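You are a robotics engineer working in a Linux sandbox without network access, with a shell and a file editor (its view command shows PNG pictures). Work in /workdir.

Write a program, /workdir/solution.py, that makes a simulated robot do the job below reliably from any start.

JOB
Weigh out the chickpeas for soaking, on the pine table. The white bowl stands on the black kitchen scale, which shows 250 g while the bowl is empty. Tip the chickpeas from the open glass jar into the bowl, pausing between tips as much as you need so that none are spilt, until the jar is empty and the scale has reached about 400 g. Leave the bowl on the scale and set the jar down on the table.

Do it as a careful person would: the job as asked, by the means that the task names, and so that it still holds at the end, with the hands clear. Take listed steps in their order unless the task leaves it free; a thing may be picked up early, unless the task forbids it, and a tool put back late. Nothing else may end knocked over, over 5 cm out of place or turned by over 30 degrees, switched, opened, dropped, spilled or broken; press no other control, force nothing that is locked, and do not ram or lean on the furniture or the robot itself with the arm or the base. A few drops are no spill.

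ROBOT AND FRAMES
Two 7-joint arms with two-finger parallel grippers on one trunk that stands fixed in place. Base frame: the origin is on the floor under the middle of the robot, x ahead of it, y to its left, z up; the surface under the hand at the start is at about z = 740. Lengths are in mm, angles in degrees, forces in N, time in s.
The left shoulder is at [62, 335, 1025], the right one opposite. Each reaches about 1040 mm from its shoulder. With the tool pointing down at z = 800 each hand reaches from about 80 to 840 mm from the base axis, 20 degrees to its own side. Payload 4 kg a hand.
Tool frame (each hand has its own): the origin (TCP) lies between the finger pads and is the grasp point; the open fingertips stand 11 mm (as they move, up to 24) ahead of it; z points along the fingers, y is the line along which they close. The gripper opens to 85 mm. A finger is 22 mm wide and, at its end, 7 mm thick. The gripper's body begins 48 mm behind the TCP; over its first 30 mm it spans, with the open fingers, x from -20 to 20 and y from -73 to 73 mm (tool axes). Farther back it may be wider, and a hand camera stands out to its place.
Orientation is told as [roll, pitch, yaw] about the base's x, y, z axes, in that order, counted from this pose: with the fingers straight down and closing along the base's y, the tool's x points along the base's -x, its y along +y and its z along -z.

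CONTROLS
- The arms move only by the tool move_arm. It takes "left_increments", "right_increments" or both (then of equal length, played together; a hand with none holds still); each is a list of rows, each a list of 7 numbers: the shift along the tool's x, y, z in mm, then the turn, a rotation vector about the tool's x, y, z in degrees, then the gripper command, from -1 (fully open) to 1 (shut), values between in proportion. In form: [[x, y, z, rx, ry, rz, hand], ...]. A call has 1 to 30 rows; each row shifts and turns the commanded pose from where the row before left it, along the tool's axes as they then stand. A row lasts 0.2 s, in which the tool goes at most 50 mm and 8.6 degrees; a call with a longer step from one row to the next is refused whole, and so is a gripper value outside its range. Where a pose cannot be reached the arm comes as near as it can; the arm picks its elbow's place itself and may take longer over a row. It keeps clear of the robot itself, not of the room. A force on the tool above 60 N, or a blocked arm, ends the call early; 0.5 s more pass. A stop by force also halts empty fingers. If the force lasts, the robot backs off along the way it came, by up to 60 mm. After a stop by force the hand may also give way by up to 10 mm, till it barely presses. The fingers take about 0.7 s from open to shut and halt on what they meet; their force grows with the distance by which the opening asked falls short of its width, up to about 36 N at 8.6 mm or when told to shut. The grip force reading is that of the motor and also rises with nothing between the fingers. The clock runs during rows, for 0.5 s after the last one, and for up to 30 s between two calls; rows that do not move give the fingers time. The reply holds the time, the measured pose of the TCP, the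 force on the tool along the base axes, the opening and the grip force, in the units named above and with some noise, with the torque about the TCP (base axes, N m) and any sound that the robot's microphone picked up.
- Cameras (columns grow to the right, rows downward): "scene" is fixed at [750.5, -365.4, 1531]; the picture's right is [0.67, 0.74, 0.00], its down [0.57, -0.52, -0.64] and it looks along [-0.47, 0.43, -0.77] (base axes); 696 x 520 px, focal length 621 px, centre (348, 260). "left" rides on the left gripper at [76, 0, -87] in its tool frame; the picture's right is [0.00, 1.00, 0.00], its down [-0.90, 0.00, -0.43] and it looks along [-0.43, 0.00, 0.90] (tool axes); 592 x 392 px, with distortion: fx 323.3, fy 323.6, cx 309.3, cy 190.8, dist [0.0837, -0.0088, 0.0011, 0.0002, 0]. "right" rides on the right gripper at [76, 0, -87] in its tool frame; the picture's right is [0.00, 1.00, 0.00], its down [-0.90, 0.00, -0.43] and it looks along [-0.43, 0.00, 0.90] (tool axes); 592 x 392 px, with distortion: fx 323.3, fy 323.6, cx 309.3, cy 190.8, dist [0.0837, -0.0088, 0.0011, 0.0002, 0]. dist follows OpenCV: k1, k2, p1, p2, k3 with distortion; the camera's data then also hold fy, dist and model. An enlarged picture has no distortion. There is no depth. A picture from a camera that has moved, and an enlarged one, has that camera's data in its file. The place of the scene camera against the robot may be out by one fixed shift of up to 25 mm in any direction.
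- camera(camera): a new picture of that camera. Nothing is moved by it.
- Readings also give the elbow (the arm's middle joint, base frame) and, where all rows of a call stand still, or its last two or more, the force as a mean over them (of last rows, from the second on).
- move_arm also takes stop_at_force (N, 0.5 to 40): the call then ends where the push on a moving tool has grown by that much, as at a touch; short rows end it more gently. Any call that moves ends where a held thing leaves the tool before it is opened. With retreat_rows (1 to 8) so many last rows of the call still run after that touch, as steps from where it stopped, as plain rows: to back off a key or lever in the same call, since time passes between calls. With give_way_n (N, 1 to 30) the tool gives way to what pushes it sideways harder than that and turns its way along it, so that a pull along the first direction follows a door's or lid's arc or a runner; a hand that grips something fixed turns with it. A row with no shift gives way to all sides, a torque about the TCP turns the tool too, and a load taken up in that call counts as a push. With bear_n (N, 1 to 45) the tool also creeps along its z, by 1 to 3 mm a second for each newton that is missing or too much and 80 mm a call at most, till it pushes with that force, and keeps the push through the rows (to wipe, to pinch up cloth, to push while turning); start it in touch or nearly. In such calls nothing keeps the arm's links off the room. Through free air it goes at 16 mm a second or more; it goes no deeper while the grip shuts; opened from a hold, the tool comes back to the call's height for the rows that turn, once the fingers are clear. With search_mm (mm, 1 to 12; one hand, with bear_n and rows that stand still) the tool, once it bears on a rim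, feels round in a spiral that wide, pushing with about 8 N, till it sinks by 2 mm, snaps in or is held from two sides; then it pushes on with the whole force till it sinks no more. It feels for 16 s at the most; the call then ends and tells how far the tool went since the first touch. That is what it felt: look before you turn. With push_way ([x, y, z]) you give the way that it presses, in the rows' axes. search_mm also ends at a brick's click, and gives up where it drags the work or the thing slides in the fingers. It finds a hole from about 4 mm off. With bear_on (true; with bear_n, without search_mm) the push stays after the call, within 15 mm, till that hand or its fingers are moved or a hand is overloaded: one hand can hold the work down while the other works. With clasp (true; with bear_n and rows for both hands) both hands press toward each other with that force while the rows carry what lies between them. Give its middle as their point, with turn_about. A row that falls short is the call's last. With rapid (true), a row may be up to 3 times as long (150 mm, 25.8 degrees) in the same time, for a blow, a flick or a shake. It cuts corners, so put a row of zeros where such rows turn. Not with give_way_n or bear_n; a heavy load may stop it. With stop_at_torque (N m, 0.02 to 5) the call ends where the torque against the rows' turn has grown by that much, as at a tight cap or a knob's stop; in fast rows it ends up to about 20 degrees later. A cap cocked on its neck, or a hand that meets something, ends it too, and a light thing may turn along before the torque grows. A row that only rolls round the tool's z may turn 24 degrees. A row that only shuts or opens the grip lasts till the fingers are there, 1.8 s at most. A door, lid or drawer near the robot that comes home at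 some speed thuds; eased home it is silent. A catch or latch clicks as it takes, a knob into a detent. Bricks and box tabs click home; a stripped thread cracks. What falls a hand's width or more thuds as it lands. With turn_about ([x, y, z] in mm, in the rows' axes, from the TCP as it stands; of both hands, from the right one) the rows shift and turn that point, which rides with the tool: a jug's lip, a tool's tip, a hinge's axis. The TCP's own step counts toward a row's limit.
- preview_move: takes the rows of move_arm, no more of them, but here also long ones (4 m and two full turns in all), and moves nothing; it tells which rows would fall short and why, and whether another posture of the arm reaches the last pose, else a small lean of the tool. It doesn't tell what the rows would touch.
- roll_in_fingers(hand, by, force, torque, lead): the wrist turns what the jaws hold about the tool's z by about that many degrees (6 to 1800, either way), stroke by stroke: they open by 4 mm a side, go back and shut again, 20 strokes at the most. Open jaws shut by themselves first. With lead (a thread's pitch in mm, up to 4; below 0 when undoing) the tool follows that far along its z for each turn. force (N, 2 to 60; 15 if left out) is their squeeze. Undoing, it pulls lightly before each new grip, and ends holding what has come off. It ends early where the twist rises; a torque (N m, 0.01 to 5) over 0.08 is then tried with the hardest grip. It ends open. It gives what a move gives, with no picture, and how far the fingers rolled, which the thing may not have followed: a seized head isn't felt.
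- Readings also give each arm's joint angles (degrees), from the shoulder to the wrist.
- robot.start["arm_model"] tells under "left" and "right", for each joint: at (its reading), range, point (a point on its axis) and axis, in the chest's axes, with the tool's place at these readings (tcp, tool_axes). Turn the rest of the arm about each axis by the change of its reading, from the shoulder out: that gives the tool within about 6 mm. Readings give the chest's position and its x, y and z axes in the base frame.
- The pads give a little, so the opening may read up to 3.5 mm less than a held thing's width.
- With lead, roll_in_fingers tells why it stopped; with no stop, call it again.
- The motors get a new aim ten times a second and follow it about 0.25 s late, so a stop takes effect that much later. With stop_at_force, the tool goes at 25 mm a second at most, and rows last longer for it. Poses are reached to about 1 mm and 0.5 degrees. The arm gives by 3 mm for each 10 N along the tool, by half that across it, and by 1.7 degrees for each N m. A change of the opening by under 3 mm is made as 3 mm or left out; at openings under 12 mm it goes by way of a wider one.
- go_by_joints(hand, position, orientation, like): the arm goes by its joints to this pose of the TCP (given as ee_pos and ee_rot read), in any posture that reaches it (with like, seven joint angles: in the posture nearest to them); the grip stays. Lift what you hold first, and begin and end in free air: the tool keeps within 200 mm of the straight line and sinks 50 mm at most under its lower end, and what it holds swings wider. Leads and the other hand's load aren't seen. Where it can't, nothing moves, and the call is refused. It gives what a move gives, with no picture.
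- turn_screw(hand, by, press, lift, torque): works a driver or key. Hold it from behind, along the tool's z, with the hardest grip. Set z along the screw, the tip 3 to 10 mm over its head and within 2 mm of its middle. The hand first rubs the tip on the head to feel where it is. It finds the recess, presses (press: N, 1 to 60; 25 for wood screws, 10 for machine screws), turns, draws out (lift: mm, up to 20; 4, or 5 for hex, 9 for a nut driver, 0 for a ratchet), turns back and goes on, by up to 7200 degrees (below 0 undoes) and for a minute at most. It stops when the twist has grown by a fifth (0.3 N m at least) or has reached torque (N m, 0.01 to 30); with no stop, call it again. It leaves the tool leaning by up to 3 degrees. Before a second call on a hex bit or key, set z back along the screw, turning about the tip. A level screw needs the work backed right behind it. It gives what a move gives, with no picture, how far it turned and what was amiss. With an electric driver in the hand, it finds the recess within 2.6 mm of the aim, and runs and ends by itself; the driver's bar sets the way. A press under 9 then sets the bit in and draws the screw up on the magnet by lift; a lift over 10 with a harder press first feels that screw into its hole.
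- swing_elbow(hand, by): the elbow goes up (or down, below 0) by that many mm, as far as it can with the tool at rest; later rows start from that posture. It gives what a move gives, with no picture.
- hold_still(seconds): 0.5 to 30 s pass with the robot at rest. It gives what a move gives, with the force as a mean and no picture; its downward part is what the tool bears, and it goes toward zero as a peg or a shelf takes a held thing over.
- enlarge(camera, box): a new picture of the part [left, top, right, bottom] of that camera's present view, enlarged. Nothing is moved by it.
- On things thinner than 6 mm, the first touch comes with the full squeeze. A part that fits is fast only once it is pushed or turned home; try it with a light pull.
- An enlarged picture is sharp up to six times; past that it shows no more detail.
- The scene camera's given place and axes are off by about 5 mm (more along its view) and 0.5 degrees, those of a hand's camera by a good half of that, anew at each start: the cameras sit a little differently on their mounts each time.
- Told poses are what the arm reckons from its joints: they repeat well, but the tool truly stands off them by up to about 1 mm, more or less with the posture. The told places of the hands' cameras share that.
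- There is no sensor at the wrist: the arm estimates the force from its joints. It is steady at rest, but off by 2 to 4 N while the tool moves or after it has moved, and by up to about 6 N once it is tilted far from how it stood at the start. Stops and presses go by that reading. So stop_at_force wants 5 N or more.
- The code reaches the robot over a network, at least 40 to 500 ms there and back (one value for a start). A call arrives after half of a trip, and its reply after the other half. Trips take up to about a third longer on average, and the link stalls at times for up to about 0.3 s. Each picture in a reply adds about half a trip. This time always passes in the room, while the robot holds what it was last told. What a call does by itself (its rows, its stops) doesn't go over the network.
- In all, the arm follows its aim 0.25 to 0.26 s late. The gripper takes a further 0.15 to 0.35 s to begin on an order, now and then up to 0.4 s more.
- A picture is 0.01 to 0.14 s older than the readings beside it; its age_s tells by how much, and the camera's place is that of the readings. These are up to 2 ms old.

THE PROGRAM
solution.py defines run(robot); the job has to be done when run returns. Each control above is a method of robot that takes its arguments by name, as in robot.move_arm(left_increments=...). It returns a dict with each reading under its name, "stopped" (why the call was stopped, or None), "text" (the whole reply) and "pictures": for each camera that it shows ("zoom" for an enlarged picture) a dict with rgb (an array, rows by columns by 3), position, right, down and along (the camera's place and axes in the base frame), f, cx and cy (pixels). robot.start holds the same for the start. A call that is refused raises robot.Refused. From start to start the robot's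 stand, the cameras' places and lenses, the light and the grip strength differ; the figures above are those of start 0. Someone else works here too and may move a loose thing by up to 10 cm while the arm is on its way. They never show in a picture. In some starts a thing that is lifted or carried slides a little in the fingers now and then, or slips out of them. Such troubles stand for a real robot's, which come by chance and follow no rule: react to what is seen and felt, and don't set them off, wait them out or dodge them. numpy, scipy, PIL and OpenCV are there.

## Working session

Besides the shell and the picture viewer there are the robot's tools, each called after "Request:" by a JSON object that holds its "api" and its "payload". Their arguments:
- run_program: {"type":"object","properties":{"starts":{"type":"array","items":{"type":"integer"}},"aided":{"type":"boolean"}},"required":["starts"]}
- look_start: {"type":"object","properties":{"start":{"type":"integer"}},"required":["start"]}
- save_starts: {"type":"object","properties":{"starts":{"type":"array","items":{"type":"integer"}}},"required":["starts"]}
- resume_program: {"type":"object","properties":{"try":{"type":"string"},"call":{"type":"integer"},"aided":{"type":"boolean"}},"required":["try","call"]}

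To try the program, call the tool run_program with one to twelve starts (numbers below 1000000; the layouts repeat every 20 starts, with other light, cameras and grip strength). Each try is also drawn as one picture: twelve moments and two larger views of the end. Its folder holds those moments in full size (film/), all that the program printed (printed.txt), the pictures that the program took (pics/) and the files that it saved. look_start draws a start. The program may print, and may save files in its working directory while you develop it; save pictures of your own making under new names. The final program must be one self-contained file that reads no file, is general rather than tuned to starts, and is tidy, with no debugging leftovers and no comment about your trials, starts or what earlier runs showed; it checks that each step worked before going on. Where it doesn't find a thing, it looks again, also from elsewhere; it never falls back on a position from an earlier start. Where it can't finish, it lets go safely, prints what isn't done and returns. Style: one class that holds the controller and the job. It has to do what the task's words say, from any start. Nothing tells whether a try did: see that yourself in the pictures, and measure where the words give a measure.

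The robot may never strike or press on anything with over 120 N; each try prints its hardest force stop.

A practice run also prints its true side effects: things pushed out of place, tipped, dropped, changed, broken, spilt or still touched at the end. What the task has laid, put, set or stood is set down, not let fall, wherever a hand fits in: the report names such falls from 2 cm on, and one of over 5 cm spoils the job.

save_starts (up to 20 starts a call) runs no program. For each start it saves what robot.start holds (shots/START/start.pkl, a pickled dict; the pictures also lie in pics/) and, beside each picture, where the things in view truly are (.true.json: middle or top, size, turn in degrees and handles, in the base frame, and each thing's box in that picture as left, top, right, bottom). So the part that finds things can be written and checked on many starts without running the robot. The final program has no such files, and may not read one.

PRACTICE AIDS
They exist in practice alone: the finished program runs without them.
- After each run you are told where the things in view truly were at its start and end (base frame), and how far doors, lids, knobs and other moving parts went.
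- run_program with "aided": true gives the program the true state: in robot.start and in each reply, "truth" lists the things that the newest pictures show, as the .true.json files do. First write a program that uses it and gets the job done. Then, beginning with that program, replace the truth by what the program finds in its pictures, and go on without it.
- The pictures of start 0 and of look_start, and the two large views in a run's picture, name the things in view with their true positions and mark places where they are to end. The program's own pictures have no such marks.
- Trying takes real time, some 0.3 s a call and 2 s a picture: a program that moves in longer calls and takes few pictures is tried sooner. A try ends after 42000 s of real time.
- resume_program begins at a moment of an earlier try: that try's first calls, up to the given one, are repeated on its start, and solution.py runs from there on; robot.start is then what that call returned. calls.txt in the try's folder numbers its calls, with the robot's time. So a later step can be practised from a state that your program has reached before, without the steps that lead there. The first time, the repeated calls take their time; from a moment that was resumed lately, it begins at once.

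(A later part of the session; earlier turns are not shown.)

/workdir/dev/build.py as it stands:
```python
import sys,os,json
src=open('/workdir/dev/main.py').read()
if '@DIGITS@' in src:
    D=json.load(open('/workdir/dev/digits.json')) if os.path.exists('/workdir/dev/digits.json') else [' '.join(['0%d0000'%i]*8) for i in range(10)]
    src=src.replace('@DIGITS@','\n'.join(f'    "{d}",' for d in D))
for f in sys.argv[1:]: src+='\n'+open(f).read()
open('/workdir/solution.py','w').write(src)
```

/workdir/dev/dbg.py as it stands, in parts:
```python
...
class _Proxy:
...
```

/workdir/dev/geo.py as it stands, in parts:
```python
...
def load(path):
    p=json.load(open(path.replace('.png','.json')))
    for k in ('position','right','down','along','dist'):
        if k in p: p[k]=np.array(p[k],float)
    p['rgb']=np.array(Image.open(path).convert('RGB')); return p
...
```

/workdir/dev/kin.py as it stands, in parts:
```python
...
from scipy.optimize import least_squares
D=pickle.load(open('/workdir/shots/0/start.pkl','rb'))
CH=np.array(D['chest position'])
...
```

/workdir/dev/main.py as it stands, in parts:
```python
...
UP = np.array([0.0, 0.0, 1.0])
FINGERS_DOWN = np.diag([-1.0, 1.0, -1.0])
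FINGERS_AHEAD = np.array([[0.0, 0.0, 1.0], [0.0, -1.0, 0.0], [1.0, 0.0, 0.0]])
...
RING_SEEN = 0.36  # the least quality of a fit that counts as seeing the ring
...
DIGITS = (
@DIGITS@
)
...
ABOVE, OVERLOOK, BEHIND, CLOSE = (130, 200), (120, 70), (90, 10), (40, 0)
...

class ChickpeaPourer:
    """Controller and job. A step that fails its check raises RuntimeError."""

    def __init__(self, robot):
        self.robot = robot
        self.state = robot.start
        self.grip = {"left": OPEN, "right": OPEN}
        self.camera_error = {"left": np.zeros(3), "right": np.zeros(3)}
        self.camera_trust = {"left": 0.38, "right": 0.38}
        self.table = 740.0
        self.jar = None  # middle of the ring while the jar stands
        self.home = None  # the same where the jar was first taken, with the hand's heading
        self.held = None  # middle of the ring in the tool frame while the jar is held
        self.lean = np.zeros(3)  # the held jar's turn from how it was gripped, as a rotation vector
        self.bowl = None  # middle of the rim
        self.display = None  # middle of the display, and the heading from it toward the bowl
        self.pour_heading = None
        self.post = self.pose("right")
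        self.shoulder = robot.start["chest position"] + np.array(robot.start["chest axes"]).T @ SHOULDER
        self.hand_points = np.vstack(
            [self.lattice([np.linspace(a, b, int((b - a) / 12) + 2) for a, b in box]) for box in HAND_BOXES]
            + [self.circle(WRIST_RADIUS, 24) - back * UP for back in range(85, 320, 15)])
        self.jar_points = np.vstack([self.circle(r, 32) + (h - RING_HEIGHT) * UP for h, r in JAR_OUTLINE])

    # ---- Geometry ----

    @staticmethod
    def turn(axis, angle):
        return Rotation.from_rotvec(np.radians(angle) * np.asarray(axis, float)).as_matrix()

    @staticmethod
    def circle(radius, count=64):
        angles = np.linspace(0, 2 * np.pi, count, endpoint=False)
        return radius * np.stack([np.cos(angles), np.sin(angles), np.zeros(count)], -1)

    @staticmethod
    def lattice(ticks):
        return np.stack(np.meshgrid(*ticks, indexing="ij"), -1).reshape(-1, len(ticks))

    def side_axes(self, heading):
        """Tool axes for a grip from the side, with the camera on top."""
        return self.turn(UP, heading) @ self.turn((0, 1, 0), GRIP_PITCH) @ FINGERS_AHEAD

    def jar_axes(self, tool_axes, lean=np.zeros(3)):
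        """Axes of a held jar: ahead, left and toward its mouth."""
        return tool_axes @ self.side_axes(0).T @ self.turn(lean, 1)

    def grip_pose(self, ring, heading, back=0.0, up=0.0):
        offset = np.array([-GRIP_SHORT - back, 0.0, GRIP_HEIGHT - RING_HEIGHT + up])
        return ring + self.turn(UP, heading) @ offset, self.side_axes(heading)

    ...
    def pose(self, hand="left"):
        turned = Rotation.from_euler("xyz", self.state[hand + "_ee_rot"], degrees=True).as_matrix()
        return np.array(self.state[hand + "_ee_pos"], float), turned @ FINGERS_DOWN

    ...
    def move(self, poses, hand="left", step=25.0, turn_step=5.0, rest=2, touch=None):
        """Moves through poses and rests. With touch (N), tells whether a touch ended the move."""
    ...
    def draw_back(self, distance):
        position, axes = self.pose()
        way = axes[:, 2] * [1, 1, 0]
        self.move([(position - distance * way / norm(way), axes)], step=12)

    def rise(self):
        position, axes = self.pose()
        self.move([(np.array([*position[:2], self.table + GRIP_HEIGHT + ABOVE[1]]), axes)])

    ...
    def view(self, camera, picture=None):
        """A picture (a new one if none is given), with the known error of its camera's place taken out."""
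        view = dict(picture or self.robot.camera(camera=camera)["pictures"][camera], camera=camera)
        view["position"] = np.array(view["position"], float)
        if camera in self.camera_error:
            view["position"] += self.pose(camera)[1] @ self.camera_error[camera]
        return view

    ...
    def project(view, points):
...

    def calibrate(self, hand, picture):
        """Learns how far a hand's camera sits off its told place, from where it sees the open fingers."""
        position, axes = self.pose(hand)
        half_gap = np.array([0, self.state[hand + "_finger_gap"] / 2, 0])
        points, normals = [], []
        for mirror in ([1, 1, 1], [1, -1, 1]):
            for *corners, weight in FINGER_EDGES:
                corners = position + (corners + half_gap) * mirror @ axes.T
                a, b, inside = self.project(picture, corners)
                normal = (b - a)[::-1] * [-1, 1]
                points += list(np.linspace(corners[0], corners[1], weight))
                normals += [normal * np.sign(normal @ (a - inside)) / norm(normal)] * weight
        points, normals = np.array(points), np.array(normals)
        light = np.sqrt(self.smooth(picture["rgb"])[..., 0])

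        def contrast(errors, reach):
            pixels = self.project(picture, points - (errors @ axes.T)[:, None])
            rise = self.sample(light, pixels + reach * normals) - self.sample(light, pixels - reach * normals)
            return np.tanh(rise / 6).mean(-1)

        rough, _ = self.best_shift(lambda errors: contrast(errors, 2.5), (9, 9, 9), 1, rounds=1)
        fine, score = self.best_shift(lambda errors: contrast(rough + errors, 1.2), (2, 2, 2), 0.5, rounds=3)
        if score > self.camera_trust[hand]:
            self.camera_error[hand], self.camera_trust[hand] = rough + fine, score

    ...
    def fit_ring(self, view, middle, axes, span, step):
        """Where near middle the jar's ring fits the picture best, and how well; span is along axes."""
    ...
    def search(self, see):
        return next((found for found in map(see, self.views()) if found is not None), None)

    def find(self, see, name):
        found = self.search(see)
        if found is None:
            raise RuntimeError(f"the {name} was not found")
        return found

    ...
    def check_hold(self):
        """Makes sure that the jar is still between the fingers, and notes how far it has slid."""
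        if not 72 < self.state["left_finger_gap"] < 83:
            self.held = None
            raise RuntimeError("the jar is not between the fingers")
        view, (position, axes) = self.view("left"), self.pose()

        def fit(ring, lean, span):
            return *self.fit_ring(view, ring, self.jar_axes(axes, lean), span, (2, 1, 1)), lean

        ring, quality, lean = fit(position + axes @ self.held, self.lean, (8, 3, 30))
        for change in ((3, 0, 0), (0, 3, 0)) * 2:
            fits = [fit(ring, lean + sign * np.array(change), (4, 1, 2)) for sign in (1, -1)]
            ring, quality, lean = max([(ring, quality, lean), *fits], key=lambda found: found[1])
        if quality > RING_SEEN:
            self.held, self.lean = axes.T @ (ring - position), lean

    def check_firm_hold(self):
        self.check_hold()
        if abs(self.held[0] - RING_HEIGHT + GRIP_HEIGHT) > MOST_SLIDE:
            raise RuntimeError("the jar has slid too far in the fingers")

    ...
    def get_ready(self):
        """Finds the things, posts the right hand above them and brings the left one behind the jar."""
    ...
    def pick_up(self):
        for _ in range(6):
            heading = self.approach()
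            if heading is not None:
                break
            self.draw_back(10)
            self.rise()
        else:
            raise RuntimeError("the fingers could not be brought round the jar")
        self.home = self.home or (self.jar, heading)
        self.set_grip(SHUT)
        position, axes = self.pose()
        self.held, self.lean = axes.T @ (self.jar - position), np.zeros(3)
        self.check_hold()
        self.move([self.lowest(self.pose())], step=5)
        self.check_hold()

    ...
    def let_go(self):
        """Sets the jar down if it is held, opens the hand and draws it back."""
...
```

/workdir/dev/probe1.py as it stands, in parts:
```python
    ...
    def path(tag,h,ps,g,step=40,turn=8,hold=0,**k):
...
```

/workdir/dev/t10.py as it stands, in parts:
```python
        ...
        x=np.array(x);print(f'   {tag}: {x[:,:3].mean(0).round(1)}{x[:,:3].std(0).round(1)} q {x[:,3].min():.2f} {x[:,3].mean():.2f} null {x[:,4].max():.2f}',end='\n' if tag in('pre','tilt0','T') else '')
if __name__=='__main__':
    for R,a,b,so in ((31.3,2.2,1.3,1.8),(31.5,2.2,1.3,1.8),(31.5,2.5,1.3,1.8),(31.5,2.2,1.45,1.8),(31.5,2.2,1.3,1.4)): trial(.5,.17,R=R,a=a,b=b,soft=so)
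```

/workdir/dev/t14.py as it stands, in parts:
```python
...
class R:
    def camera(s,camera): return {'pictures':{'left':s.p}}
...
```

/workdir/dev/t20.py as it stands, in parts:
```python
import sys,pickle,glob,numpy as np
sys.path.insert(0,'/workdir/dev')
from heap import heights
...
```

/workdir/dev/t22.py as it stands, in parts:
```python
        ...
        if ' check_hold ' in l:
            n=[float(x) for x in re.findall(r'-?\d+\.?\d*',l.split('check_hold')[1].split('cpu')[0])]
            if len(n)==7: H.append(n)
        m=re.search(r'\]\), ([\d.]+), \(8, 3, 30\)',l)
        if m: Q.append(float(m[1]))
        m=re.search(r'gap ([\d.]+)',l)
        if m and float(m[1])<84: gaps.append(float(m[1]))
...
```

View /workdir/runs/015_start30/film.png

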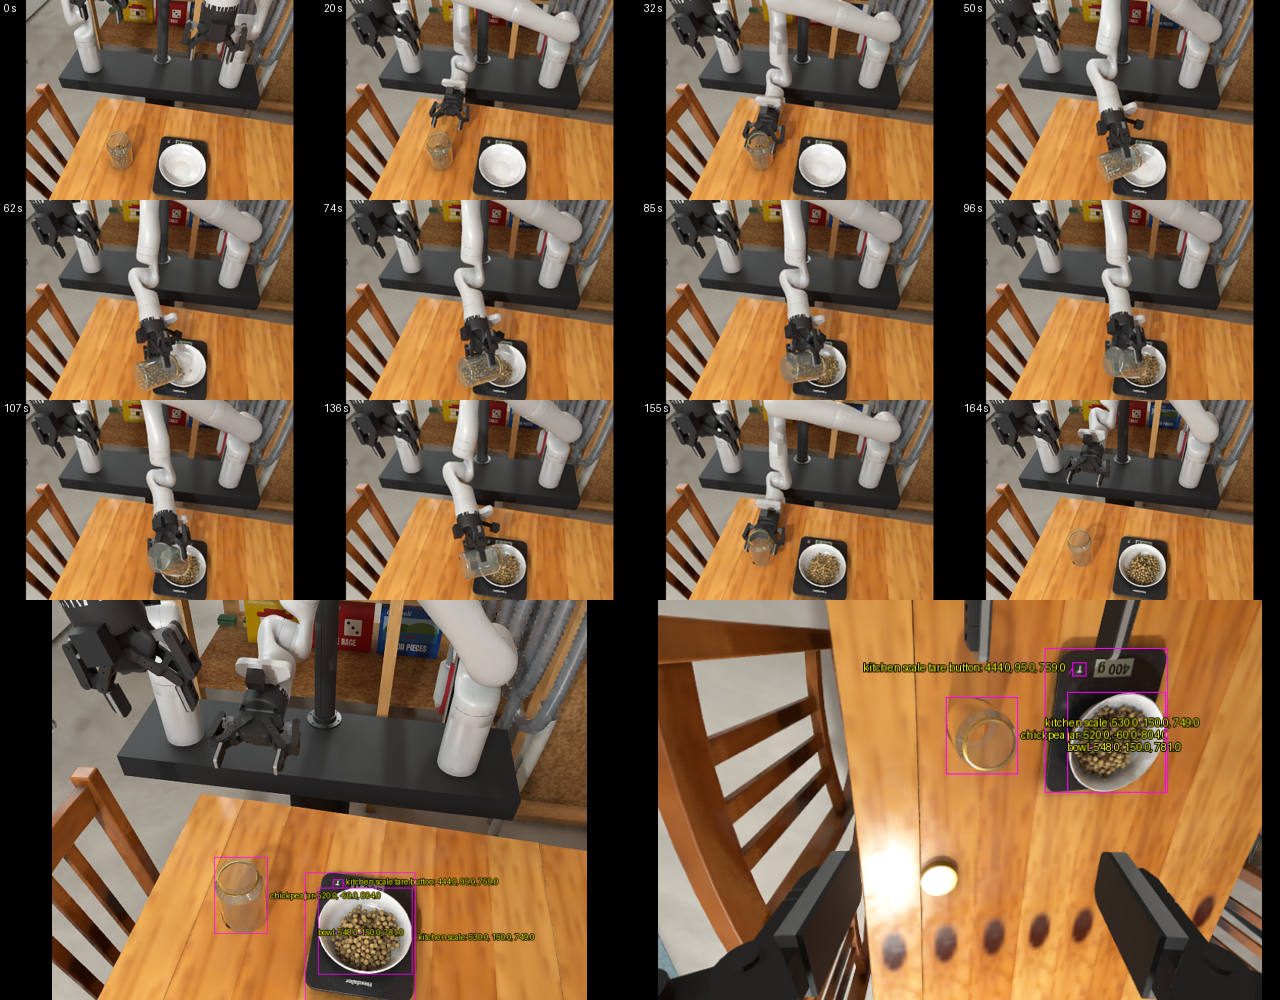

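```bash
cd /workdir && ls runs/015_start30/pics | head -20; grep -E "\(8, 3, 30\)|check_hold" runs/015_start30/dbg.txt | paste - - | sed 's/array//g; s/cpu [0-9.]*//g' | cut -c1-170; grep -E "\(8, 3, 30\)|check_hold" runs/015_start28/dbg.txt | paste - - | sed 's/array//g; s/cpu [0-9.]*//g' | cut -c1-170 | tail -12; cat dev/geo.py
```

```text
000_left.json
000_left.png
000_right.json
000_right.png
000_scene.json
000_scene.png
001_right.json
001_right.png
003_right.json
003_right.png
004_right.json
004_right.png
005_right.json
005_right.png
006_right.json
006_right.png
007_zoom.json
007_zoom.png
010_right.json
010_right.png
21 fit_ring (([529.4, -59.3, 852. ]), 0.54, (8, 3, 30)) 	21 check_hold (([55.6,  0. , -4.1]), ([0., 0., 0.]), 0) 
23 fit_ring (([528.8, -59.5, 852.2]), 0.58, (8, 3, 30)) 	23 check_hold (([45.2,  0.4, -2.9]), ([0., 0., 0.]), 0) 
28 fit_ring (([544.4,   4.3, 862.8]), 0.51, (8, 3, 30)) 	28 check_hold (([45.4,  0.3, -2.9]), ([0., 0., 0.]), 0) 
31 fit_ring (([571.5,  50. , 879.5]), 0.52, (8, 3, 30)) 	31 check_hold (([44.9, -0.1, -3.4]), ([0., 0., 0.]), 40) 
34 fit_ring (([570.7,  95.3, 880.2]), 0.33, (8, 3, 30)) 	34 check_hold (([44.9, -0.1, -3.4]), ([0., 0., 0.]), 75) 
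37 fit_ring (([563.4, 124.7, 872. ]), 0.43, (8, 3, 30)) 	37 check_hold (([42.3, -0.2, -4. ]), ([ 0., -3.,  0.]), 100) 
39 fit_ring (([586.5, 118.9, 855.4]), 0.53, (8, 3, 30)) 	39 check_hold (([42.6,  0. , -5.5]), ([ 0., -3.,  0.]), 104) 
41 fit_ring (([586. , 120.5, 851.8]), 0.61, (8, 3, 30)) 	41 check_hold (([42.6,  0. , -5.8]), ([ 0., -3.,  0.]), 108) 
43 fit_ring (([584.9, 123.6, 850.5]), 0.63, (8, 3, 30)) 	43 check_hold (([42.2,  0.3, -5.5]), ([ 0., -3.,  0.]), 112) 
45 fit_ring (([581.7, 126.3, 851. ]), 0.62, (8, 3, 30)) 	45 check_hold (([42.1,  0.3, -6.7]), ([ 0., -3.,  0.]), 116) 
47 fit_ring (([579.3, 127.4, 850.9]), 0.61, (8, 3, 30)) 	47 check_hold (([41.7,  0. , -8.7]), ([ 0., -3.,  0.]), 120) 
49 fit_ring (([581.4, 133.6, 849.2]), 0.51, (8, 3, 30)) 	49 check_hold (([45.3,  0.3, -8.8]), ([0., 0., 0.]), 124) 
51 fit_ring (([581.7, 138.9, 845.7]), 0.45, (8, 3, 30)) 	51 check_hold (([51.8,  0. , -6.8]), ([0., 3., 0.]), 128) 
53 fit_ring (([576. , 135.6, 849. ]), 0.58, (8, 3, 30)) 	53 check_hold (([52. ,  0.2, -6.8]), ([0., 3., 0.]), 132) 
55 fit_ring (([573.9, 138.8, 847.9]), 0.54, (8, 3, 30)) 	55 check_hold (([52.2, -0.1, -7.1]), ([0., 3., 0.]), 136) 
57 fit_ring (([573. , 140.9, 850.9]), 0.54, (8, 3, 30)) 	57 check_hold (([52.2, -0.1, -7.3]), ([0., 3., 0.]), 140) 
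59 fit_ring (([571.2, 142.4, 854.1]), 0.55, (8, 3, 30)) 	59 check_hold (([51.7,  0. , -7.3]), ([0., 3., 0.]), 144) 
61 fit_ring (([570.7, 145.7, 854.8]), 0.57, (8, 3, 30)) 	61 check_hold (([54.5, -0.2, -6.3]), ([0., 3., 0.]), 148) 
63 fit_ring (([572.1, 147.3, 853.4]), 0.41, (8, 3, 30)) 	63 check_hold (([58.1, -1.2, -3.1]), ([0., 3., 0.]), 152) 
65 fit_ring (([566.7, 147.9, 855.5]), 0.42, (8, 3, 30)) 	65 check_hold (([58.5, -0.7, -4.4]), ([0., 3., 0.]), 156) 
67 fit_ring (([567.9, 131.4, 855.4]), 0.27, (8, 3, 30)) 	67 check_hold (([58.5, -0.7, -4.4]), ([0., 3., 0.]), 100) 
69 fit_ring (([581.3,  69.6, 870.2]), 0.29, (8, 3, 30)) 	69 check_hold (([58.5, -0.7, -4.4]), ([0., 3., 0.]), 50) 
71 fit_ring (([553.9,   5.7, 865.6]), 0.31, (8, 3, 30)) 	71 check_hold (([58.5, -0.7, -4.4]), ([0., 3., 0.]), 0) 
73 fit_ring (([538. , -63.3, 865. ]), 0.39, (8, 3, 30)) 	73 check_hold (([60. ,  3.3,  5.8]), ([0., 3., 0.]), 0) 
51 fit_ring (([579.6,  80.9, 847.8]), 0.63, (8, 3, 30)) 	51 check_hold (([59. ,  0.2, -5.2]), ([0., 0., 0.]), 128) 
53 fit_ring (([578.1,  83.9, 847.3]), 0.56, (8, 3, 30)) 	53 check_hold (([59.1,  0.6, -5. ]), ([0., 0., 0.]), 132) 
55 fit_ring (([576.9,  86.3, 846.1]), 0.58, (8, 3, 30)) 	55 check_hold (([59.3,  0.3, -5.3]), ([0., 0., 0.]), 136) 
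57 fit_ring (([576.7,  88.8, 845.5]), 0.5, (8, 3, 30)) 	57 check_hold (([59.1, -0.1, -4.5]), ([0., 0., 0.]), 140) 
59 fit_ring (([573.8,  90.8, 845.4]), 0.48, (8, 3, 30)) 	59 check_hold (([59.5,  0.1, -4.8]), ([0., 0., 0.]), 144) 
61 fit_ring (([573.3,  92.9, 848.4]), 0.44, (8, 3, 30)) 	61 check_hold (([59. ,  0.1, -5.5]), ([0., 0., 0.]), 148) 
63 fit_ring (([581.7,  95.3, 846.9]), 0.24, (8, 3, 30)) 	63 check_hold (([62.4,  0.5, -3.2]), ([0., 3., 0.]), 152) 
65 fit_ring (([572.4,  96.1, 849.9]), 0.45, (8, 3, 30)) 	65 check_hold (([62.6, -0.5, -2.7]), ([0., 3., 0.]), 156) 
67 fit_ring (([561.6,  72.8, 850.8]), 0.38, (8, 3, 30)) 	67 check_hold (([62.2,  1. , -4.2]), ([0., 3., 0.]), 100) 
69 fit_ring (([571.3,  13.1, 863.1]), 0.29, (8, 3, 30)) 	69 check_hold (([62.2,  1. , -4.2]), ([0., 3., 0.]), 50) 
71 fit_ring (([548. , -46.5, 863. ]), 0.4, (8, 3, 30)) 	71 check_hold (([62.2, -0.3, -2.2]), ([0., 3., 0.]), 0) 
73 fit_ring (([ 531.4, -109.1,  862.5]), 0.39, (8, 3, 30)) 	73 check_hold (([62.2,  0.1, -2.4]), ([0., 3., 0.]), 0) 
import numpy as np, pickle, cv2, json
from PIL import Image
def shot(s,c): return pickle.load(open(f'/workdir/shots/{s}/start.pkl','rb'))['pictures'][c]
def load(path):
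    p=json.load(open(path.replace('.png','.json')))
    for k in ('position','right','down','along','dist'):
        if k in p: p[k]=np.array(p[k],float)
    p['rgb']=np.array(Image.open(path).convert('RGB')); return p
def ray(p,u,v):
    if 'dist' in p:
        K=np.array([[p['f'],0,p['cx']],[0,p['fy'],p['cy']],[0,0,1]])
        x,y=cv2.undistortPoints(np.array([[[u,v]]],float),K,np.array(p['dist'],float))[0,0]
    else: x,y=(u-p['cx'])/p['f'],(v-p['cy'])/p['f']
    d=x*p['right']+y*p['down']+p['along'];return d/np.linalg.norm(d)
def onz(p,u,v,z):
    d=ray(p,u,v);return p['position']+d*(z-p['position'][2])/d[2]
def proj(p,X):
    X=np.atleast_2d(X)-p['position'];x=X@p['right']/(X@p['along']);y=X@p['down']/(X@p['along'])
    if 'dist' in p:
        k1,k2,p1,p2,k3=p['dist'];r2=x*x+y*y;g=1+k1*r2+k2*r2*r2
        x,y=x*g+2*p1*x*y+p2*(r2+2*x*x),y*g+p1*(r2+2*y*y)+2*p2*x*y
    return np.c_[x*p['f']+p['cx'],y*p.get('fy',p['f'])+p['cy']]
def tri(obs):
    A=np.zeros((3,3));b=np.zeros(3)
    for o,d in obs:
        M=np.eye(3)-np.outer(d,d);A+=M;b+=M@o
    X=np.linalg.solve(A,b);return X,[np.linalg.norm(np.cross(X-o,d)) for o,d in obs]
```

```bash
cd /workdir && cat > dev/hold.py <<'E'
import sys,glob,re,types,pickle,numpy as np,cv2
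sys.path.insert(0,'/workdir/dev')
from geo import load
src=open('/workdir/dev/main.py').read().replace('@DIGITS@','');M={};exec(src,M)
C=M['ChickpeaPourer']
def new(): return C(types.SimpleNamespace(start=pickle.load(open('/workdir/shots/0/start.pkl','rb'))))
def frames(d):
    """(view in tool frame, logged held, lean, tilt, quality, gap) for each check_hold"""
    c=new(); L=open(d+'/dbg.txt').read().split('\n')
    v0=load(d+'/pics/000_left.png'); A0=M['FINGERS_DOWN']
    st=c.robot.start['pictures']['left']; p0,R0=c.pose('left')
    tool={k:R0.T@np.array(st[k]) for k in('right','down','along')}; tool['position']=R0.T@(np.array(st['position'])-p0)
    err=np.zeros(3);q=0;gap=0;pics=sorted(glob.glob(d+'/pics/*_left.png'));nums=[int(p.split('/')[-1].split('_')[0]) for p in pics]
    out=[];hs=[]
    for l in L:
        if ' calibrate ' in l: err=np.array([float(x) for x in re.search(r"'left': array\(\[(.*?)\]",l)[1].split(',')])
        m=re.search(r'\]\), ([\d.]+), \(8, 3, 30\)',l)
        if m: q=float(m[1])
        m=re.search(r'gap ([\d.]+)',l)
        if m: gap=float(m[1])
        if ' check_hold ' in l:
            n=[float(x) for x in re.findall(r'-?\d+\.?\d*',l.split('check_hold')[1].split('cpu')[0])]
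            hs.append((int(l.split()[0]),n,q,gap))
    return c,tool,err,hs,pics
def views(d):
    c,tool,err,hs,pics=frames(d)
    calls=open(d+'/calls.txt').read().split('\n')
    # left pictures in order; the holds are matched from the log's order of left-camera calls
    pics=[p for p in pics if not p.endswith('000_left.png')]
    gaps=[]
    out=[]
    k=[i for i,p in enumerate(pics)]
    return c,tool,err,hs,pics
if __name__=='__main__':
    c,tool,err,hs,pics=views(sys.argv[1]); print([p.split('/')[-1][:3] for p in pics]); print([h[0] for h in hs]); print(tool,err)
E
python3 dev/hold.py runs/015_start30; head -30 runs/015_start30/calls.txt | cut -c1-100
```

```text
['013', '019', '022', '024', '027', '032', '036', '040', '044', '047', '050', '053', '056', '059', '062', '065', '068', '071', '074', '076', '079', '082', '084', '087', '089', '092', '094', '099']
[21, 23, 28, 31, 34, 37, 39, 41, 43, 45, 47, 49, 51, 53, 55, 57, 59, 61, 63, 65, 67, 69, 71, 73]
{'right': array([4.0e-04, 1.0e+00, 1.3e-03]), 'down': array([-9.030e-01,  9.000e-04, -4.297e-01]), 'along': array([-0.4297, -0.001 ,  0.903 ]), 'position': array([ 77.3,  -0.6, -86.9])} [1.9 3.1 2.4]
1 0.3 s camera
2 2.5 s move_arm
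3 2.8 s camera
4 3.1 s camera
5 3.7 s camera
6 4.3 s camera
7 4.7 s enlarge
8 14.2 s go_by_joints
9 14.3 s camera
10 14.9 s preview_move
11 17.4 s move_arm
12 17.6 s camera
13 18.3 s camera
14 20.4 s move_arm
15 20.6 s camera
16 23.0 s move_arm
17 23.2 s camera
18 26.3 s move_arm
19 26.5 s camera
20 29.2 s move_arm
21 29.4 s camera
22 31.7 s move_arm
23 31.9 s camera
24 32.6 s camera
25 33.1 s camera
26 33.5 s preview_move
27 36.2 s move_arm
28 36.4 s camera
29 37.2 s camera
30 41.5 s move_arm
```

```bash
cd /workdir && cat >> dev/hold.py <<'E'

def holds(d):
    c,tool,err,hs,pics=views(d); out=[]
    for h,p in zip(hs,pics[3:]):
        v=load(p); Rc=np.array([v['right'],v['down'],v['along']]).T; Rt=np.array([tool['right'],tool['down'],tool['along']]).T
        A=Rc@Rt.T; pos=v['position']-A@tool['position']; v['position']=v['position']+A@err
        out.append(dict(view=v,pos=pos,A=A,held=np.array(h[1][:3]),lean=np.array(h[1][3:6]),tilt=h[1][6],q=h[2],gap=h[3],path=p))
    return c,out
def draw(c,f,held=None,lean=None,col=(0,0,255)):
    held=f['held'] if held is None else held; lean=f['lean'] if lean is None else lean
    im=np.ascontiguousarray(f['view']['rgb'][...,::-1])
    P=f['pos']+f['A']@held+c.circle(31.35,24)@c.jar_axes(f['A'],lean).T
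    for u in c.project(f['view'],P): cv2.circle(im,tuple(np.round(u).astype(int).tolist()),1,col,-1)
    cv2.putText(im,'%d q%.2f g%.1f'%(f['tilt'],f['q'],f['gap']),(110,20),0,0.6,(255,0,0),2)
    return im
E
sed -i "s/^if __name__=='__main__':/if False:/" dev/hold.py
cat > dev/t23.py <<'E'
import sys; sys.path.insert(0,'dev')
from hold import *
ims=[]
for d,ks in (('runs/015_start30',(0,4,11,17,18,20,21,22,23)),('runs/015_start28',(17,18,21))):
    c,F=holds(d)
    for k in ks: ims.append(draw(c,F[k])[:330,100:520])
cv2.imwrite('/tmp/m.png',np.vstack([np.hstack(ims[i:i+4]) for i in range(0,12,4)]))
E
python3 dev/t23.py
```

```text
(no output)
```

View /tmp/m.png

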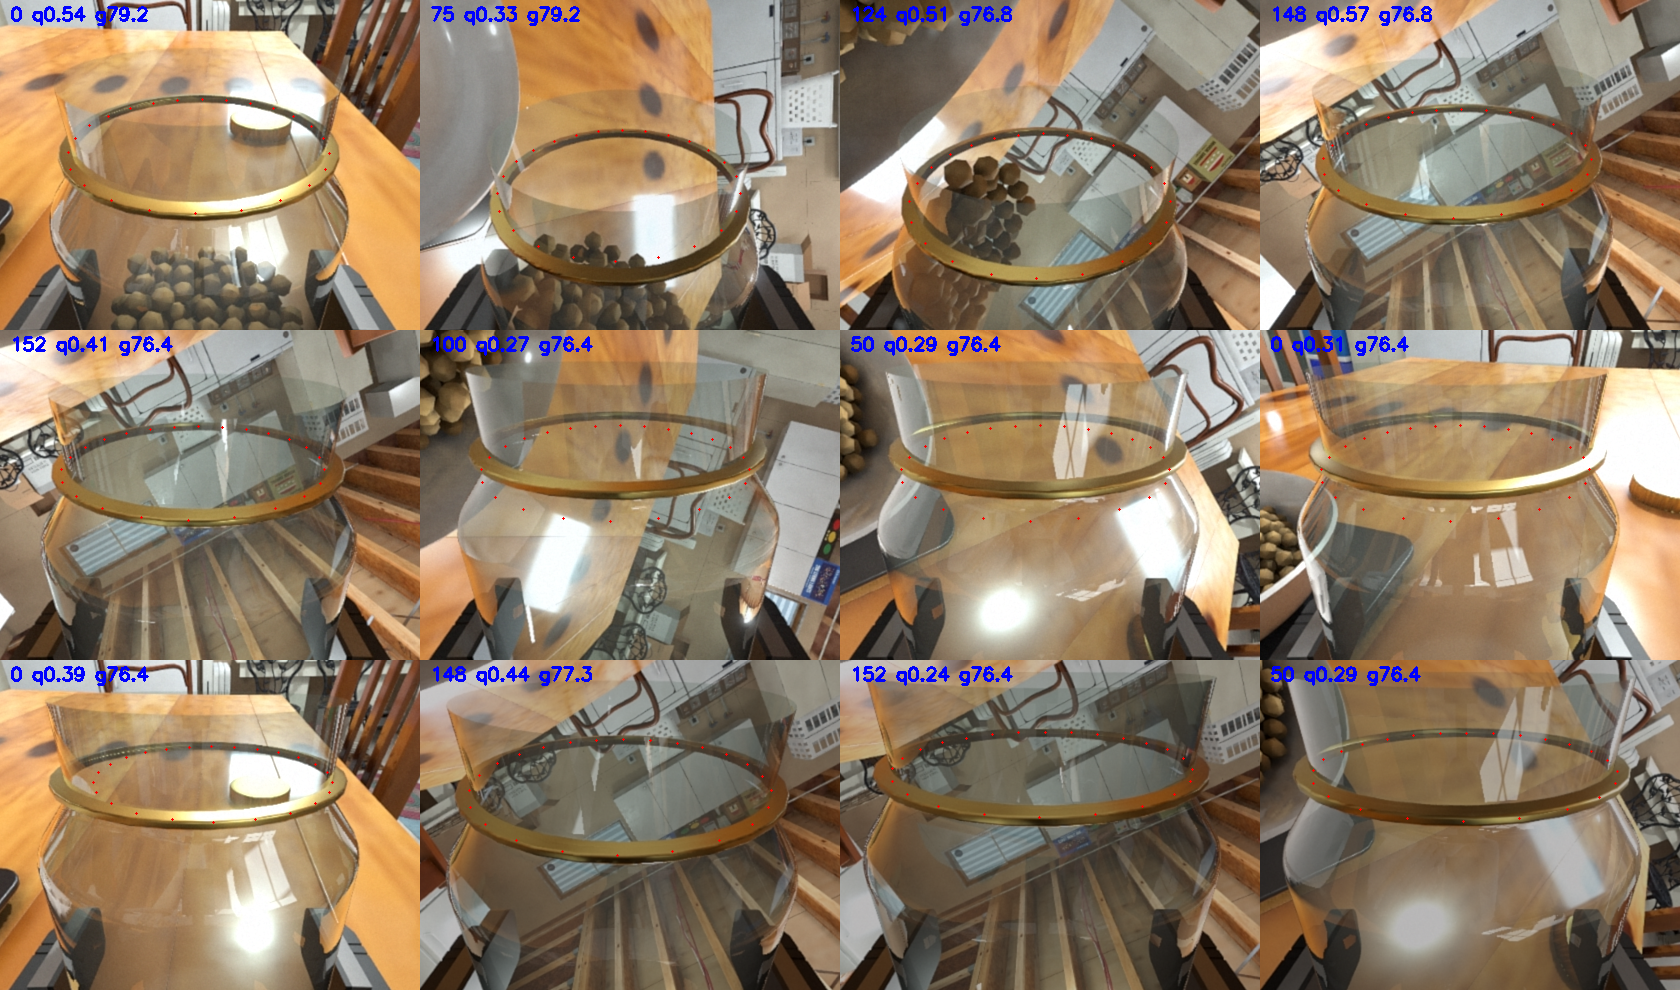

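```bash
cd /workdir && cat > dev/t24.py <<'E'
import sys,time; sys.path.insert(0,'dev')
from hold import *
from multiprocessing import Pool
np.set_printoptions(precision=1,suppress=True,linewidth=200)
K=float(sys.argv[1])
def shrunk(v,k):
    rgb=cv2.resize(v['rgb'],None,fx=1/k,fy=1/k,interpolation=cv2.INTER_AREA)
    return dict(v,rgb=rgb,**{n:v[n]/k for n in('f','fy','cx','cy')})
def track(d):
    c,F=holds(d); held=F[0]['held'].copy(); lean=np.zeros(3); out=[]
    for f in F:
        v=shrunk(f['view'],K); A=f['A']
        def fit(ring,lean,span): return *c.fit_ring(v,ring,c.jar_axes(A,lean),span,(1.5,1.5,1)),lean
        ring,q,l=max([fit(f['pos']+A@held,lean+(0,p,0),(10.5,1.5,20)) for p in (-6,-3,0,3,6)],key=lambda x:x[1])
        for ch in ((2,0,0),(0,1.5,0)):
            ring,q,l=max([(ring,q,l)]+[fit(ring,l+s*np.array(ch),(1.5,1.5,1)) for s in(1,-1)],key=lambda x:x[1])
        if q>0.3: held,lean=A.T@(ring-f['pos']),l
        out.append((held,lean,q,f['tilt'],f['gap'],f['q']))
    return out
if __name__=='__main__':
    ds=sorted(glob.glob('runs/015_*'));t=time.time()
    with Pool(4) as p: R=p.map(track,ds)
    pickle.dump(dict(zip(ds,R)),open('/tmp/track.pkl','wb'))
    for d,o in zip(ds,R):
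        H=np.array([x[0] for x in o]);Ln=np.array([x[1] for x in o]);q=np.array([x[2] for x in o])
        print(d[9:],'q min %.2f med %.2f'%(q.min(),np.median(q)),'x',H[:,0].min().round(1),H[:,0].max().round(1),'z',H[:,2].min().round(1),H[:,2].max().round(1),'zend-z0 %.1f'%(H[-1,2]-H[0,2]),'lean',Ln.min(0)[:2],Ln.max(0)[:2])
    print(time.time()-t)
E
nproc; OMP_NUM_THREADS=1 python3 dev/t24.py 2; OMP_NUM_THREADS=1 python3 dev/t24.py 4
```

```text
2
start20 q min 0.45 med 0.59 x 56.2 56.4 z -6.5 -5.1 zend-z0 -0.4 lean [0. 0.] [0. 0.]
start21 q min 0.44 med 0.54 x 55.7 56.3 z -3.6 -2.3 zend-z0 -0.0 lean [0. 0.] [0. 0.]
start22 q min 0.46 med 0.60 x 55.7 57.0 z -3.1 -1.5 zend-z0 -0.0 lean [ 0. -3.] [0. 0.]
start23 q min 0.37 med 0.55 x 53.4 63.7 z -5.2 -1.0 zend-z0 -0.1 lean [ 0. -3.] [0. 6.]
start24 q min 0.41 med 0.53 x 56.1 57.4 z -4.2 3.9 zend-z0 -0.2 lean [ 0. -3.] [2.  1.5]
start25 q min 0.45 med 0.56 x 56.1 56.7 z -4.3 3.0 zend-z0 0.0 lean [0. 0.] [0.  1.5]
start26 q min 0.37 med 0.60 x 50.1 65.8 z -6.8 -0.2 zend-z0 0.1 lean [ 0.  -1.5] [0. 6.]
start27 q min 0.46 med 0.57 x 54.8 56.0 z -3.2 0.2 zend-z0 0.0 lean [ 0.  -1.5] [0. 0.]
start28 q min 0.33 med 0.53 x 56.5 63.0 z -5.4 3.3 zend-z0 -0.5 lean [0. 0.] [0.  4.5]
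start29 q min 0.47 med 0.59 x 55.3 58.2 z -7.2 -2.7 zend-z0 -3.5 lean [ 0.  -1.5] [0. 0.]
start30 q min 0.36 med 0.62 x 42.1 63.1 z -8.1 0.9 zend-z0 -0.7 lean [ 0. -3.] [2. 6.]
start31 q min 0.46 med 0.58 x 55.0 56.0 z -3.9 -0.7 zend-z0 1.2 lean [ 0.  -1.5] [0. 0.]
49.866355657577515
start20 q min 0.46 med 0.57 x 55.9 57.5 z -7.1 -4.3 zend-z0 -0.1 lean [ 0.  -1.5] [2.  1.5]
start21 q min 0.43 med 0.55 x 52.2 56.2 z -4.2 7.0 zend-z0 -0.2 lean [-2.  -4.5] [2. 0.]
start22 q min 0.48 med 0.56 x 54.8 57.0 z -3.9 3.5 zend-z0 0.7 lean [-2.  -1.5] [2. 0.]
start23 q min 0.37 med 0.52 x 53.0 64.9 z -4.4 2.3 zend-z0 -1.1 lean [-2. -3.] [2.  4.5]
start24 q min 0.41 med 0.52 x 55.7 57.8 z -4.3 1.6 zend-z0 -1.4 lean [-2. -3.] [2.  1.5]
start25 q min 0.45 med 0.55 x 55.1 56.5 z -4.3 1.9 zend-z0 0.1 lean [-2.  -1.5] [0.  1.5]
start26 q min 0.34 med 0.59 x 50.4 65.8 z -8.1 2.0 zend-z0 0.1 lean [ 0.  -1.5] [2. 6.]
start27 q min 0.47 med 0.56 x 51.9 56.6 z -4.1 8.5 zend-z0 -0.0 lean [-2. -3.] [2. 0.]
start28 q min 0.31 med 0.54 x 56.1 63.4 z -5.5 -0.8 zend-z0 -0.1 lean [-2.  0.] [2.  4.5]
start29 q min 0.48 med 0.57 x 54.7 58.5 z -7.1 0.6 zend-z0 -4.1 lean [ 0.  -1.5] [2. 0.]
start30 q min 0.32 med 0.61 x 42.3 62.5 z -7.9 0.4 zend-z0 0.9 lean [ 0. -3.] [2. 6.]
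start31 q min 0.47 med 0.55 x 54.8 56.9 z -4.9 0.8 zend-z0 4.3 lean [-2.  -1.5] [2. 0.]
42.70812916755676
```

```bash
cd /workdir && OMP_NUM_THREADS=1 python3 dev/t24.py 2 >/dev/null; cat > dev/t25.py <<'E'
import sys; sys.path.insert(0,'dev')
from hold import *
np.set_printoptions(precision=1,suppress=True,linewidth=200)
R=pickle.load(open('/tmp/track.pkl','rb'));ims=[]
for d,ks in (('runs/015_start30',(0,4,11,17,18,20,21,22,23)),('runs/015_start28',(17,18,21))):
    c,F=holds(d)
    for k in ks:
        h,l,q,*_=R[d][k]; F[k]['q']=q; print(d[9:],k,h,l,round(q,2))
        im=draw(c,F[k],h,l); P=F[k]['pos']+F[k]['A']@h+c.jar_points[-160:-64:1]@c.jar_axes(F[k]['A'],l).T
        for u in c.project(F[k]['view'],P): cv2.circle(im,tuple(np.round(u).astype(int).tolist()),1,(0,255,0),-1)
        ims.append(im[:392,100:520])
cv2.imwrite('/tmp/m.png',np.vstack([np.hstack(ims[i:i+4]) for i in range(0,12,4)]))
E
python3 dev/t25.py
```

```text
start30 0 [56.1  0.2 -3.6] [0. 0. 0.] 0.61
start30 4 [42.9  0.  -3.9] [ 0. -3.  0.] 0.43
start30 11 [45.3  0.  -7.4] [ 0.  -1.5  0. ] 0.68
start30 17 [54.8  0.  -5.8] [0. 3. 0.] 0.62
start30 18 [59.1  0.  -5.4] [0.  4.5 0. ] 0.49
start30 20 [62.9  0.2 -4.9] [0. 6. 0.] 0.43
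start30 21 [61.9  2.3  0.9] [2.  4.5 0. ] 0.36
start30 22 [63.1  0.4 -4.3] [0. 6. 0.] 0.51
start30 23 [63.   0.4 -4.3] [0. 6. 0.] 0.52
start28 17 [59.1  0.2 -5. ] [0. 0. 0.] 0.51
start28 18 [62.4  0.2 -3.1] [0. 3. 0.] 0.54
start28 21 [62.7  0.4  3.3] [0.  4.5 0. ] 0.33
```

View /tmp/m.png

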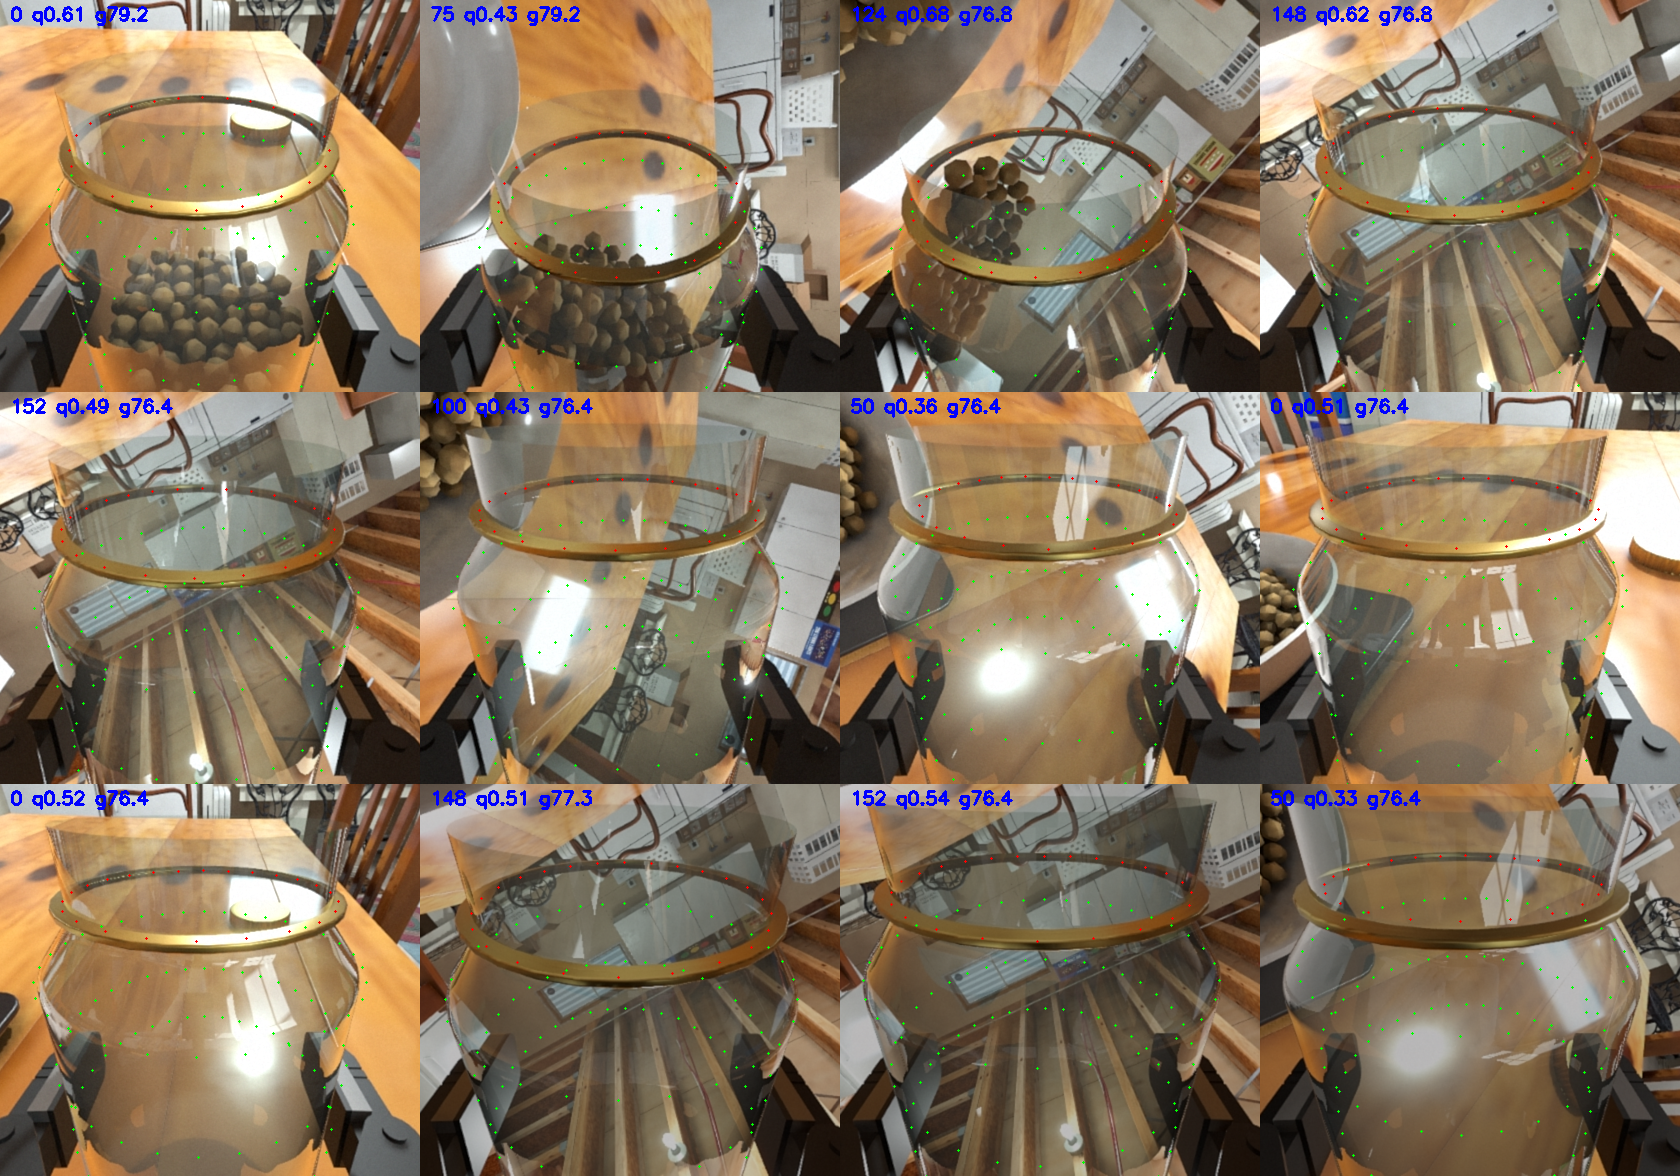

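```bash
cd /workdir && python3 - <<'E'
s=open('dev/main.py').read()
def rep(a,b):
    global s
    assert s.count(a)==1,(s.count(a),a)
    s=s.replace(a,b)
rep('''        self.lean = np.zeros(3)  # the held jar's turn from how it was gripped, as a rotation vector
''','''        self.lean = 0.0  # how far the held jar has swung between the pads
''')
rep('''    def jar_axes(self, tool_axes, lean=np.zeros(3)):''','''    def jar_axes(self, tool_axes, lean=0.0):''')
rep('''self.side_axes(0).T @ self.turn(lean, 1)''','''self.side_axes(0).T @ self.turn((0, 1, 0), lean)''')
rep('''axes.T @ (self.jar - position), np.zeros(3)''','''axes.T @ (self.jar - position), 0.0''')
a=s.index('        view, (position, axes) = self.view("left"), self.pose()'); b=s.index('    def check_firm_hold')
s=s[:a]+'''        view, (position, axes) = self.halved(self.view("left")), self.pose()

        def fit(lean, span):
            ring = position + axes @ self.held
            return *self.fit_ring(view, ring, self.jar_axes(axes, lean), span, (1.5, 1.5, 1)), lean

        fits = [fit(self.lean + swing, (9, 1.5, 25)) for swing in np.linspace(-6, 6, 9)]
        ring, quality, lean = max(fits, key=lambda found: found[1])
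        if quality > max(RING_SEEN, fit(self.lean, (0, 0, 0))[1] + 0.06):
            self.held, self.lean = axes.T @ (ring - position), lean

'''+s[b:]
rep('''    @staticmethod
    def project(view, points):''','''    @staticmethod
    def halved(view):
        """A picture at half its size, for things that are close to the camera."""
        rgb = cv2.resize(view["rgb"], None, fx=0.5, fy=0.5, interpolation=cv2.INTER_AREA)
        return dict(view, rgb=rgb, **{name: view[name] / 2 for name in ("f", "fy", "cx", "cy") if name in view})

    @staticmethod
    def project(view, points):''')
open('dev/main.py','w').write(s)
E
cat > dev/t26.py <<'E'
import sys,time; sys.path.insert(0,'dev')
from hold import *
from multiprocessing import Pool
np.set_printoptions(precision=1,suppress=True,linewidth=200)
def track(d):
    c,F=holds(d); c.held=F[0]['held'].copy(); c.lean=0.; out=[]
    for f in F:
        c.view=lambda cam:f['view']; c.pose=lambda h='left':(f['pos'],f['A']); c.state={'left_finger_gap':f['gap']}
        c.check_hold(); out.append((*c.held,c.lean,f['tilt']))
    return np.array(out)
if __name__=='__main__':
    ds=sorted(glob.glob('runs/015_*'))+sorted(glob.glob('runs/014_start1[056]'));t=time.time()
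    with Pool(2) as p: R=p.map(track,ds)
    for d,o in zip(ds,R):
        print(d[9:],o[0,:4],' '.join('%d:%s'%(o[i,4],o[i,[0,2,3]]) for i in range(1,len(o)) if np.abs(o[i,:4]-o[i-1,:4]).max()>0.01))
    print(time.time()-t)
E
OMP_NUM_THREADS=1 python3 dev/t26.py
```

```text
start20 [56.5 -0.5 -6.3  0. ] 
start21 [56.1  0.1 -3.4  0. ] 
start22 [55.5 -0.4 -2.8  0. ] 0:[55.8 -1.7  0. ] 40:[55.8 -2.8  0. ]
start23 [54.5  0.1 -2.5  0. ] 0:[54.7 -1.   0. ] 40:[54.7 -2.1  0. ] 100:[53.4 -2.7 -3. ] 116:[59.7 -3.1 -1.5] 120:[60.1 -2.3  0. ] 128:[60.6 -3.4  1.5] 100:[63.7 -3.3  4.5] 0:[57.4 -2.7  6. ]
start24 [56.2  0.7 -2.5  0. ] 
start25 [56.2  0.2 -3.5  0. ] 
start26 [55.8  0.2 -2.7  0. ] 0:[52. -3.  0.] 40:[51.8 -4.1  0. ] 75:[50.7 -4.1 -1.5] 108:[50.7 -6.2 -1.5] 124:[50.2 -7.  -1.5] 128:[52.1 -6.7  0. ] 132:[55.3 -6.6  3. ] 144:[61.  -4.   4.5] 148:[65.2  0.   6. ] 100:[65.8 -3.   6. ]
start27 [55.5  0.4 -2.6  0. ] 
start28 [56.7  0.4 -4.1  0. ] 109:[58.5 -4.9  0. ] 116:[59.4 -4.5  0. ] 148:[59. -5.  0.] 152:[62.4 -3.1  3. ]
start29 [55.5  0.1 -3.8  0. ] 0:[55.7 -2.7  0. ] 40:[55.4 -3.4  0. ] 104:[57.7 -3.6 -1.5] 144:[57.9 -6.8  0. ]
start30 [56.1  0.2 -3.6  0. ] 0:[45.7 -2.7  0. ] 75:[42.9 -3.9 -3. ] 104:[43.1 -5.5 -3. ] 116:[42.5 -6.3 -3. ] 120:[42.3 -8.4 -3. ] 124:[45.3 -7.3 -1.5] 128:[51.9 -5.4  1.5] 148:[54.8 -5.7  3. ] 152:[59.1 -5.4  4.5] 100:[63. -5.  6.]
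start31 [55.8  0.1 -3.7  0. ] 
start10 [55.9 -0.4 -2.2  0. ] 116:[57.8 -2.9  0. ] 50:[57.4  4.   1.5] 0:[58.  -3.8  1.5]
start15 [56.5 -0.4 -3.1  0. ] 0:[56.3 -2.9  0. ] 100:[54.2 -2.5 -1.5] 148:[55.2 -6.1  0. ]
start16 [55.5  0.7 -2.3  0. ] 104:[57.1 -3.7  0. ] 144:[58.9 -4.6  3. ] 50:[52.  0.  9.] 0:[53.7  0.5  6. ]
102.52196979522705
```

```bash
cd /workdir && cat > dev/reloc.py <<'E'
def run(robot):
    c=ChickpeaPourer(_Proxy(robot)); c.get_ready(); c.pick_up()
    y=round((c.bowl[1]-50)/50); k=int(sum(robot.start['left_ee_pos'])*10)%2
    shift={(0,0):(0,-100),(0,1):(70,-70),(1,0):(0,72),(1,1):(-100,0),(2,0):(-70,70),(2,1):(100,0)}[y,k]
    old=c.home[0].copy(); c.home=(old+[*shift,0],0); print('relocated by',shift)
    c.let_go(); c.draw_back(30); c.rise()
    c.move([c.grip_pose(old,0,*ABOVE)])
    c.home=None; c.get_ready=lambda:None; find=c.find; n=[0]
    def stale(see,name):
        n[0]+=1
        return old if n[0]==1 and shift[0]>=0 else find(see,name)
    c.find=stale
    c.run()
E
python3 dev/build.py dev/dbg.py dev/reloc.py; python3 - <<'E'
import pickle
for s in range(20):
    st=pickle.load(open(f'/workdir/shots/{s}/start.pkl','rb')); import json
    t=json.load(open(f'/workdir/shots/{s}/pics/000_scene.true.json'))
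    t=t if isinstance(t,list) else t.get('things',t)
    b=[x for x in t if x['name']=='bowl'][0]
    print(s,round((b['centre'][1]-50)/50),int(sum(st['left_ee_pos'])*10)%2,end=' | ')
E
```

```text
0 0 1 | 1 2 1 | 2 1 0 | 3 0 1 | 4 2 0 | 5 1 0 | 6 0 1 | 7 2 1 | 8 1 0 | 9 0 0 | 10 2 0 | 11 1 0 | 12 0 0 | 13 2 1 | 14 1 0 | 15 1 0 | 16 1 0 | 17 1 0 | 18 1 0 | 19 1 1 | 
```

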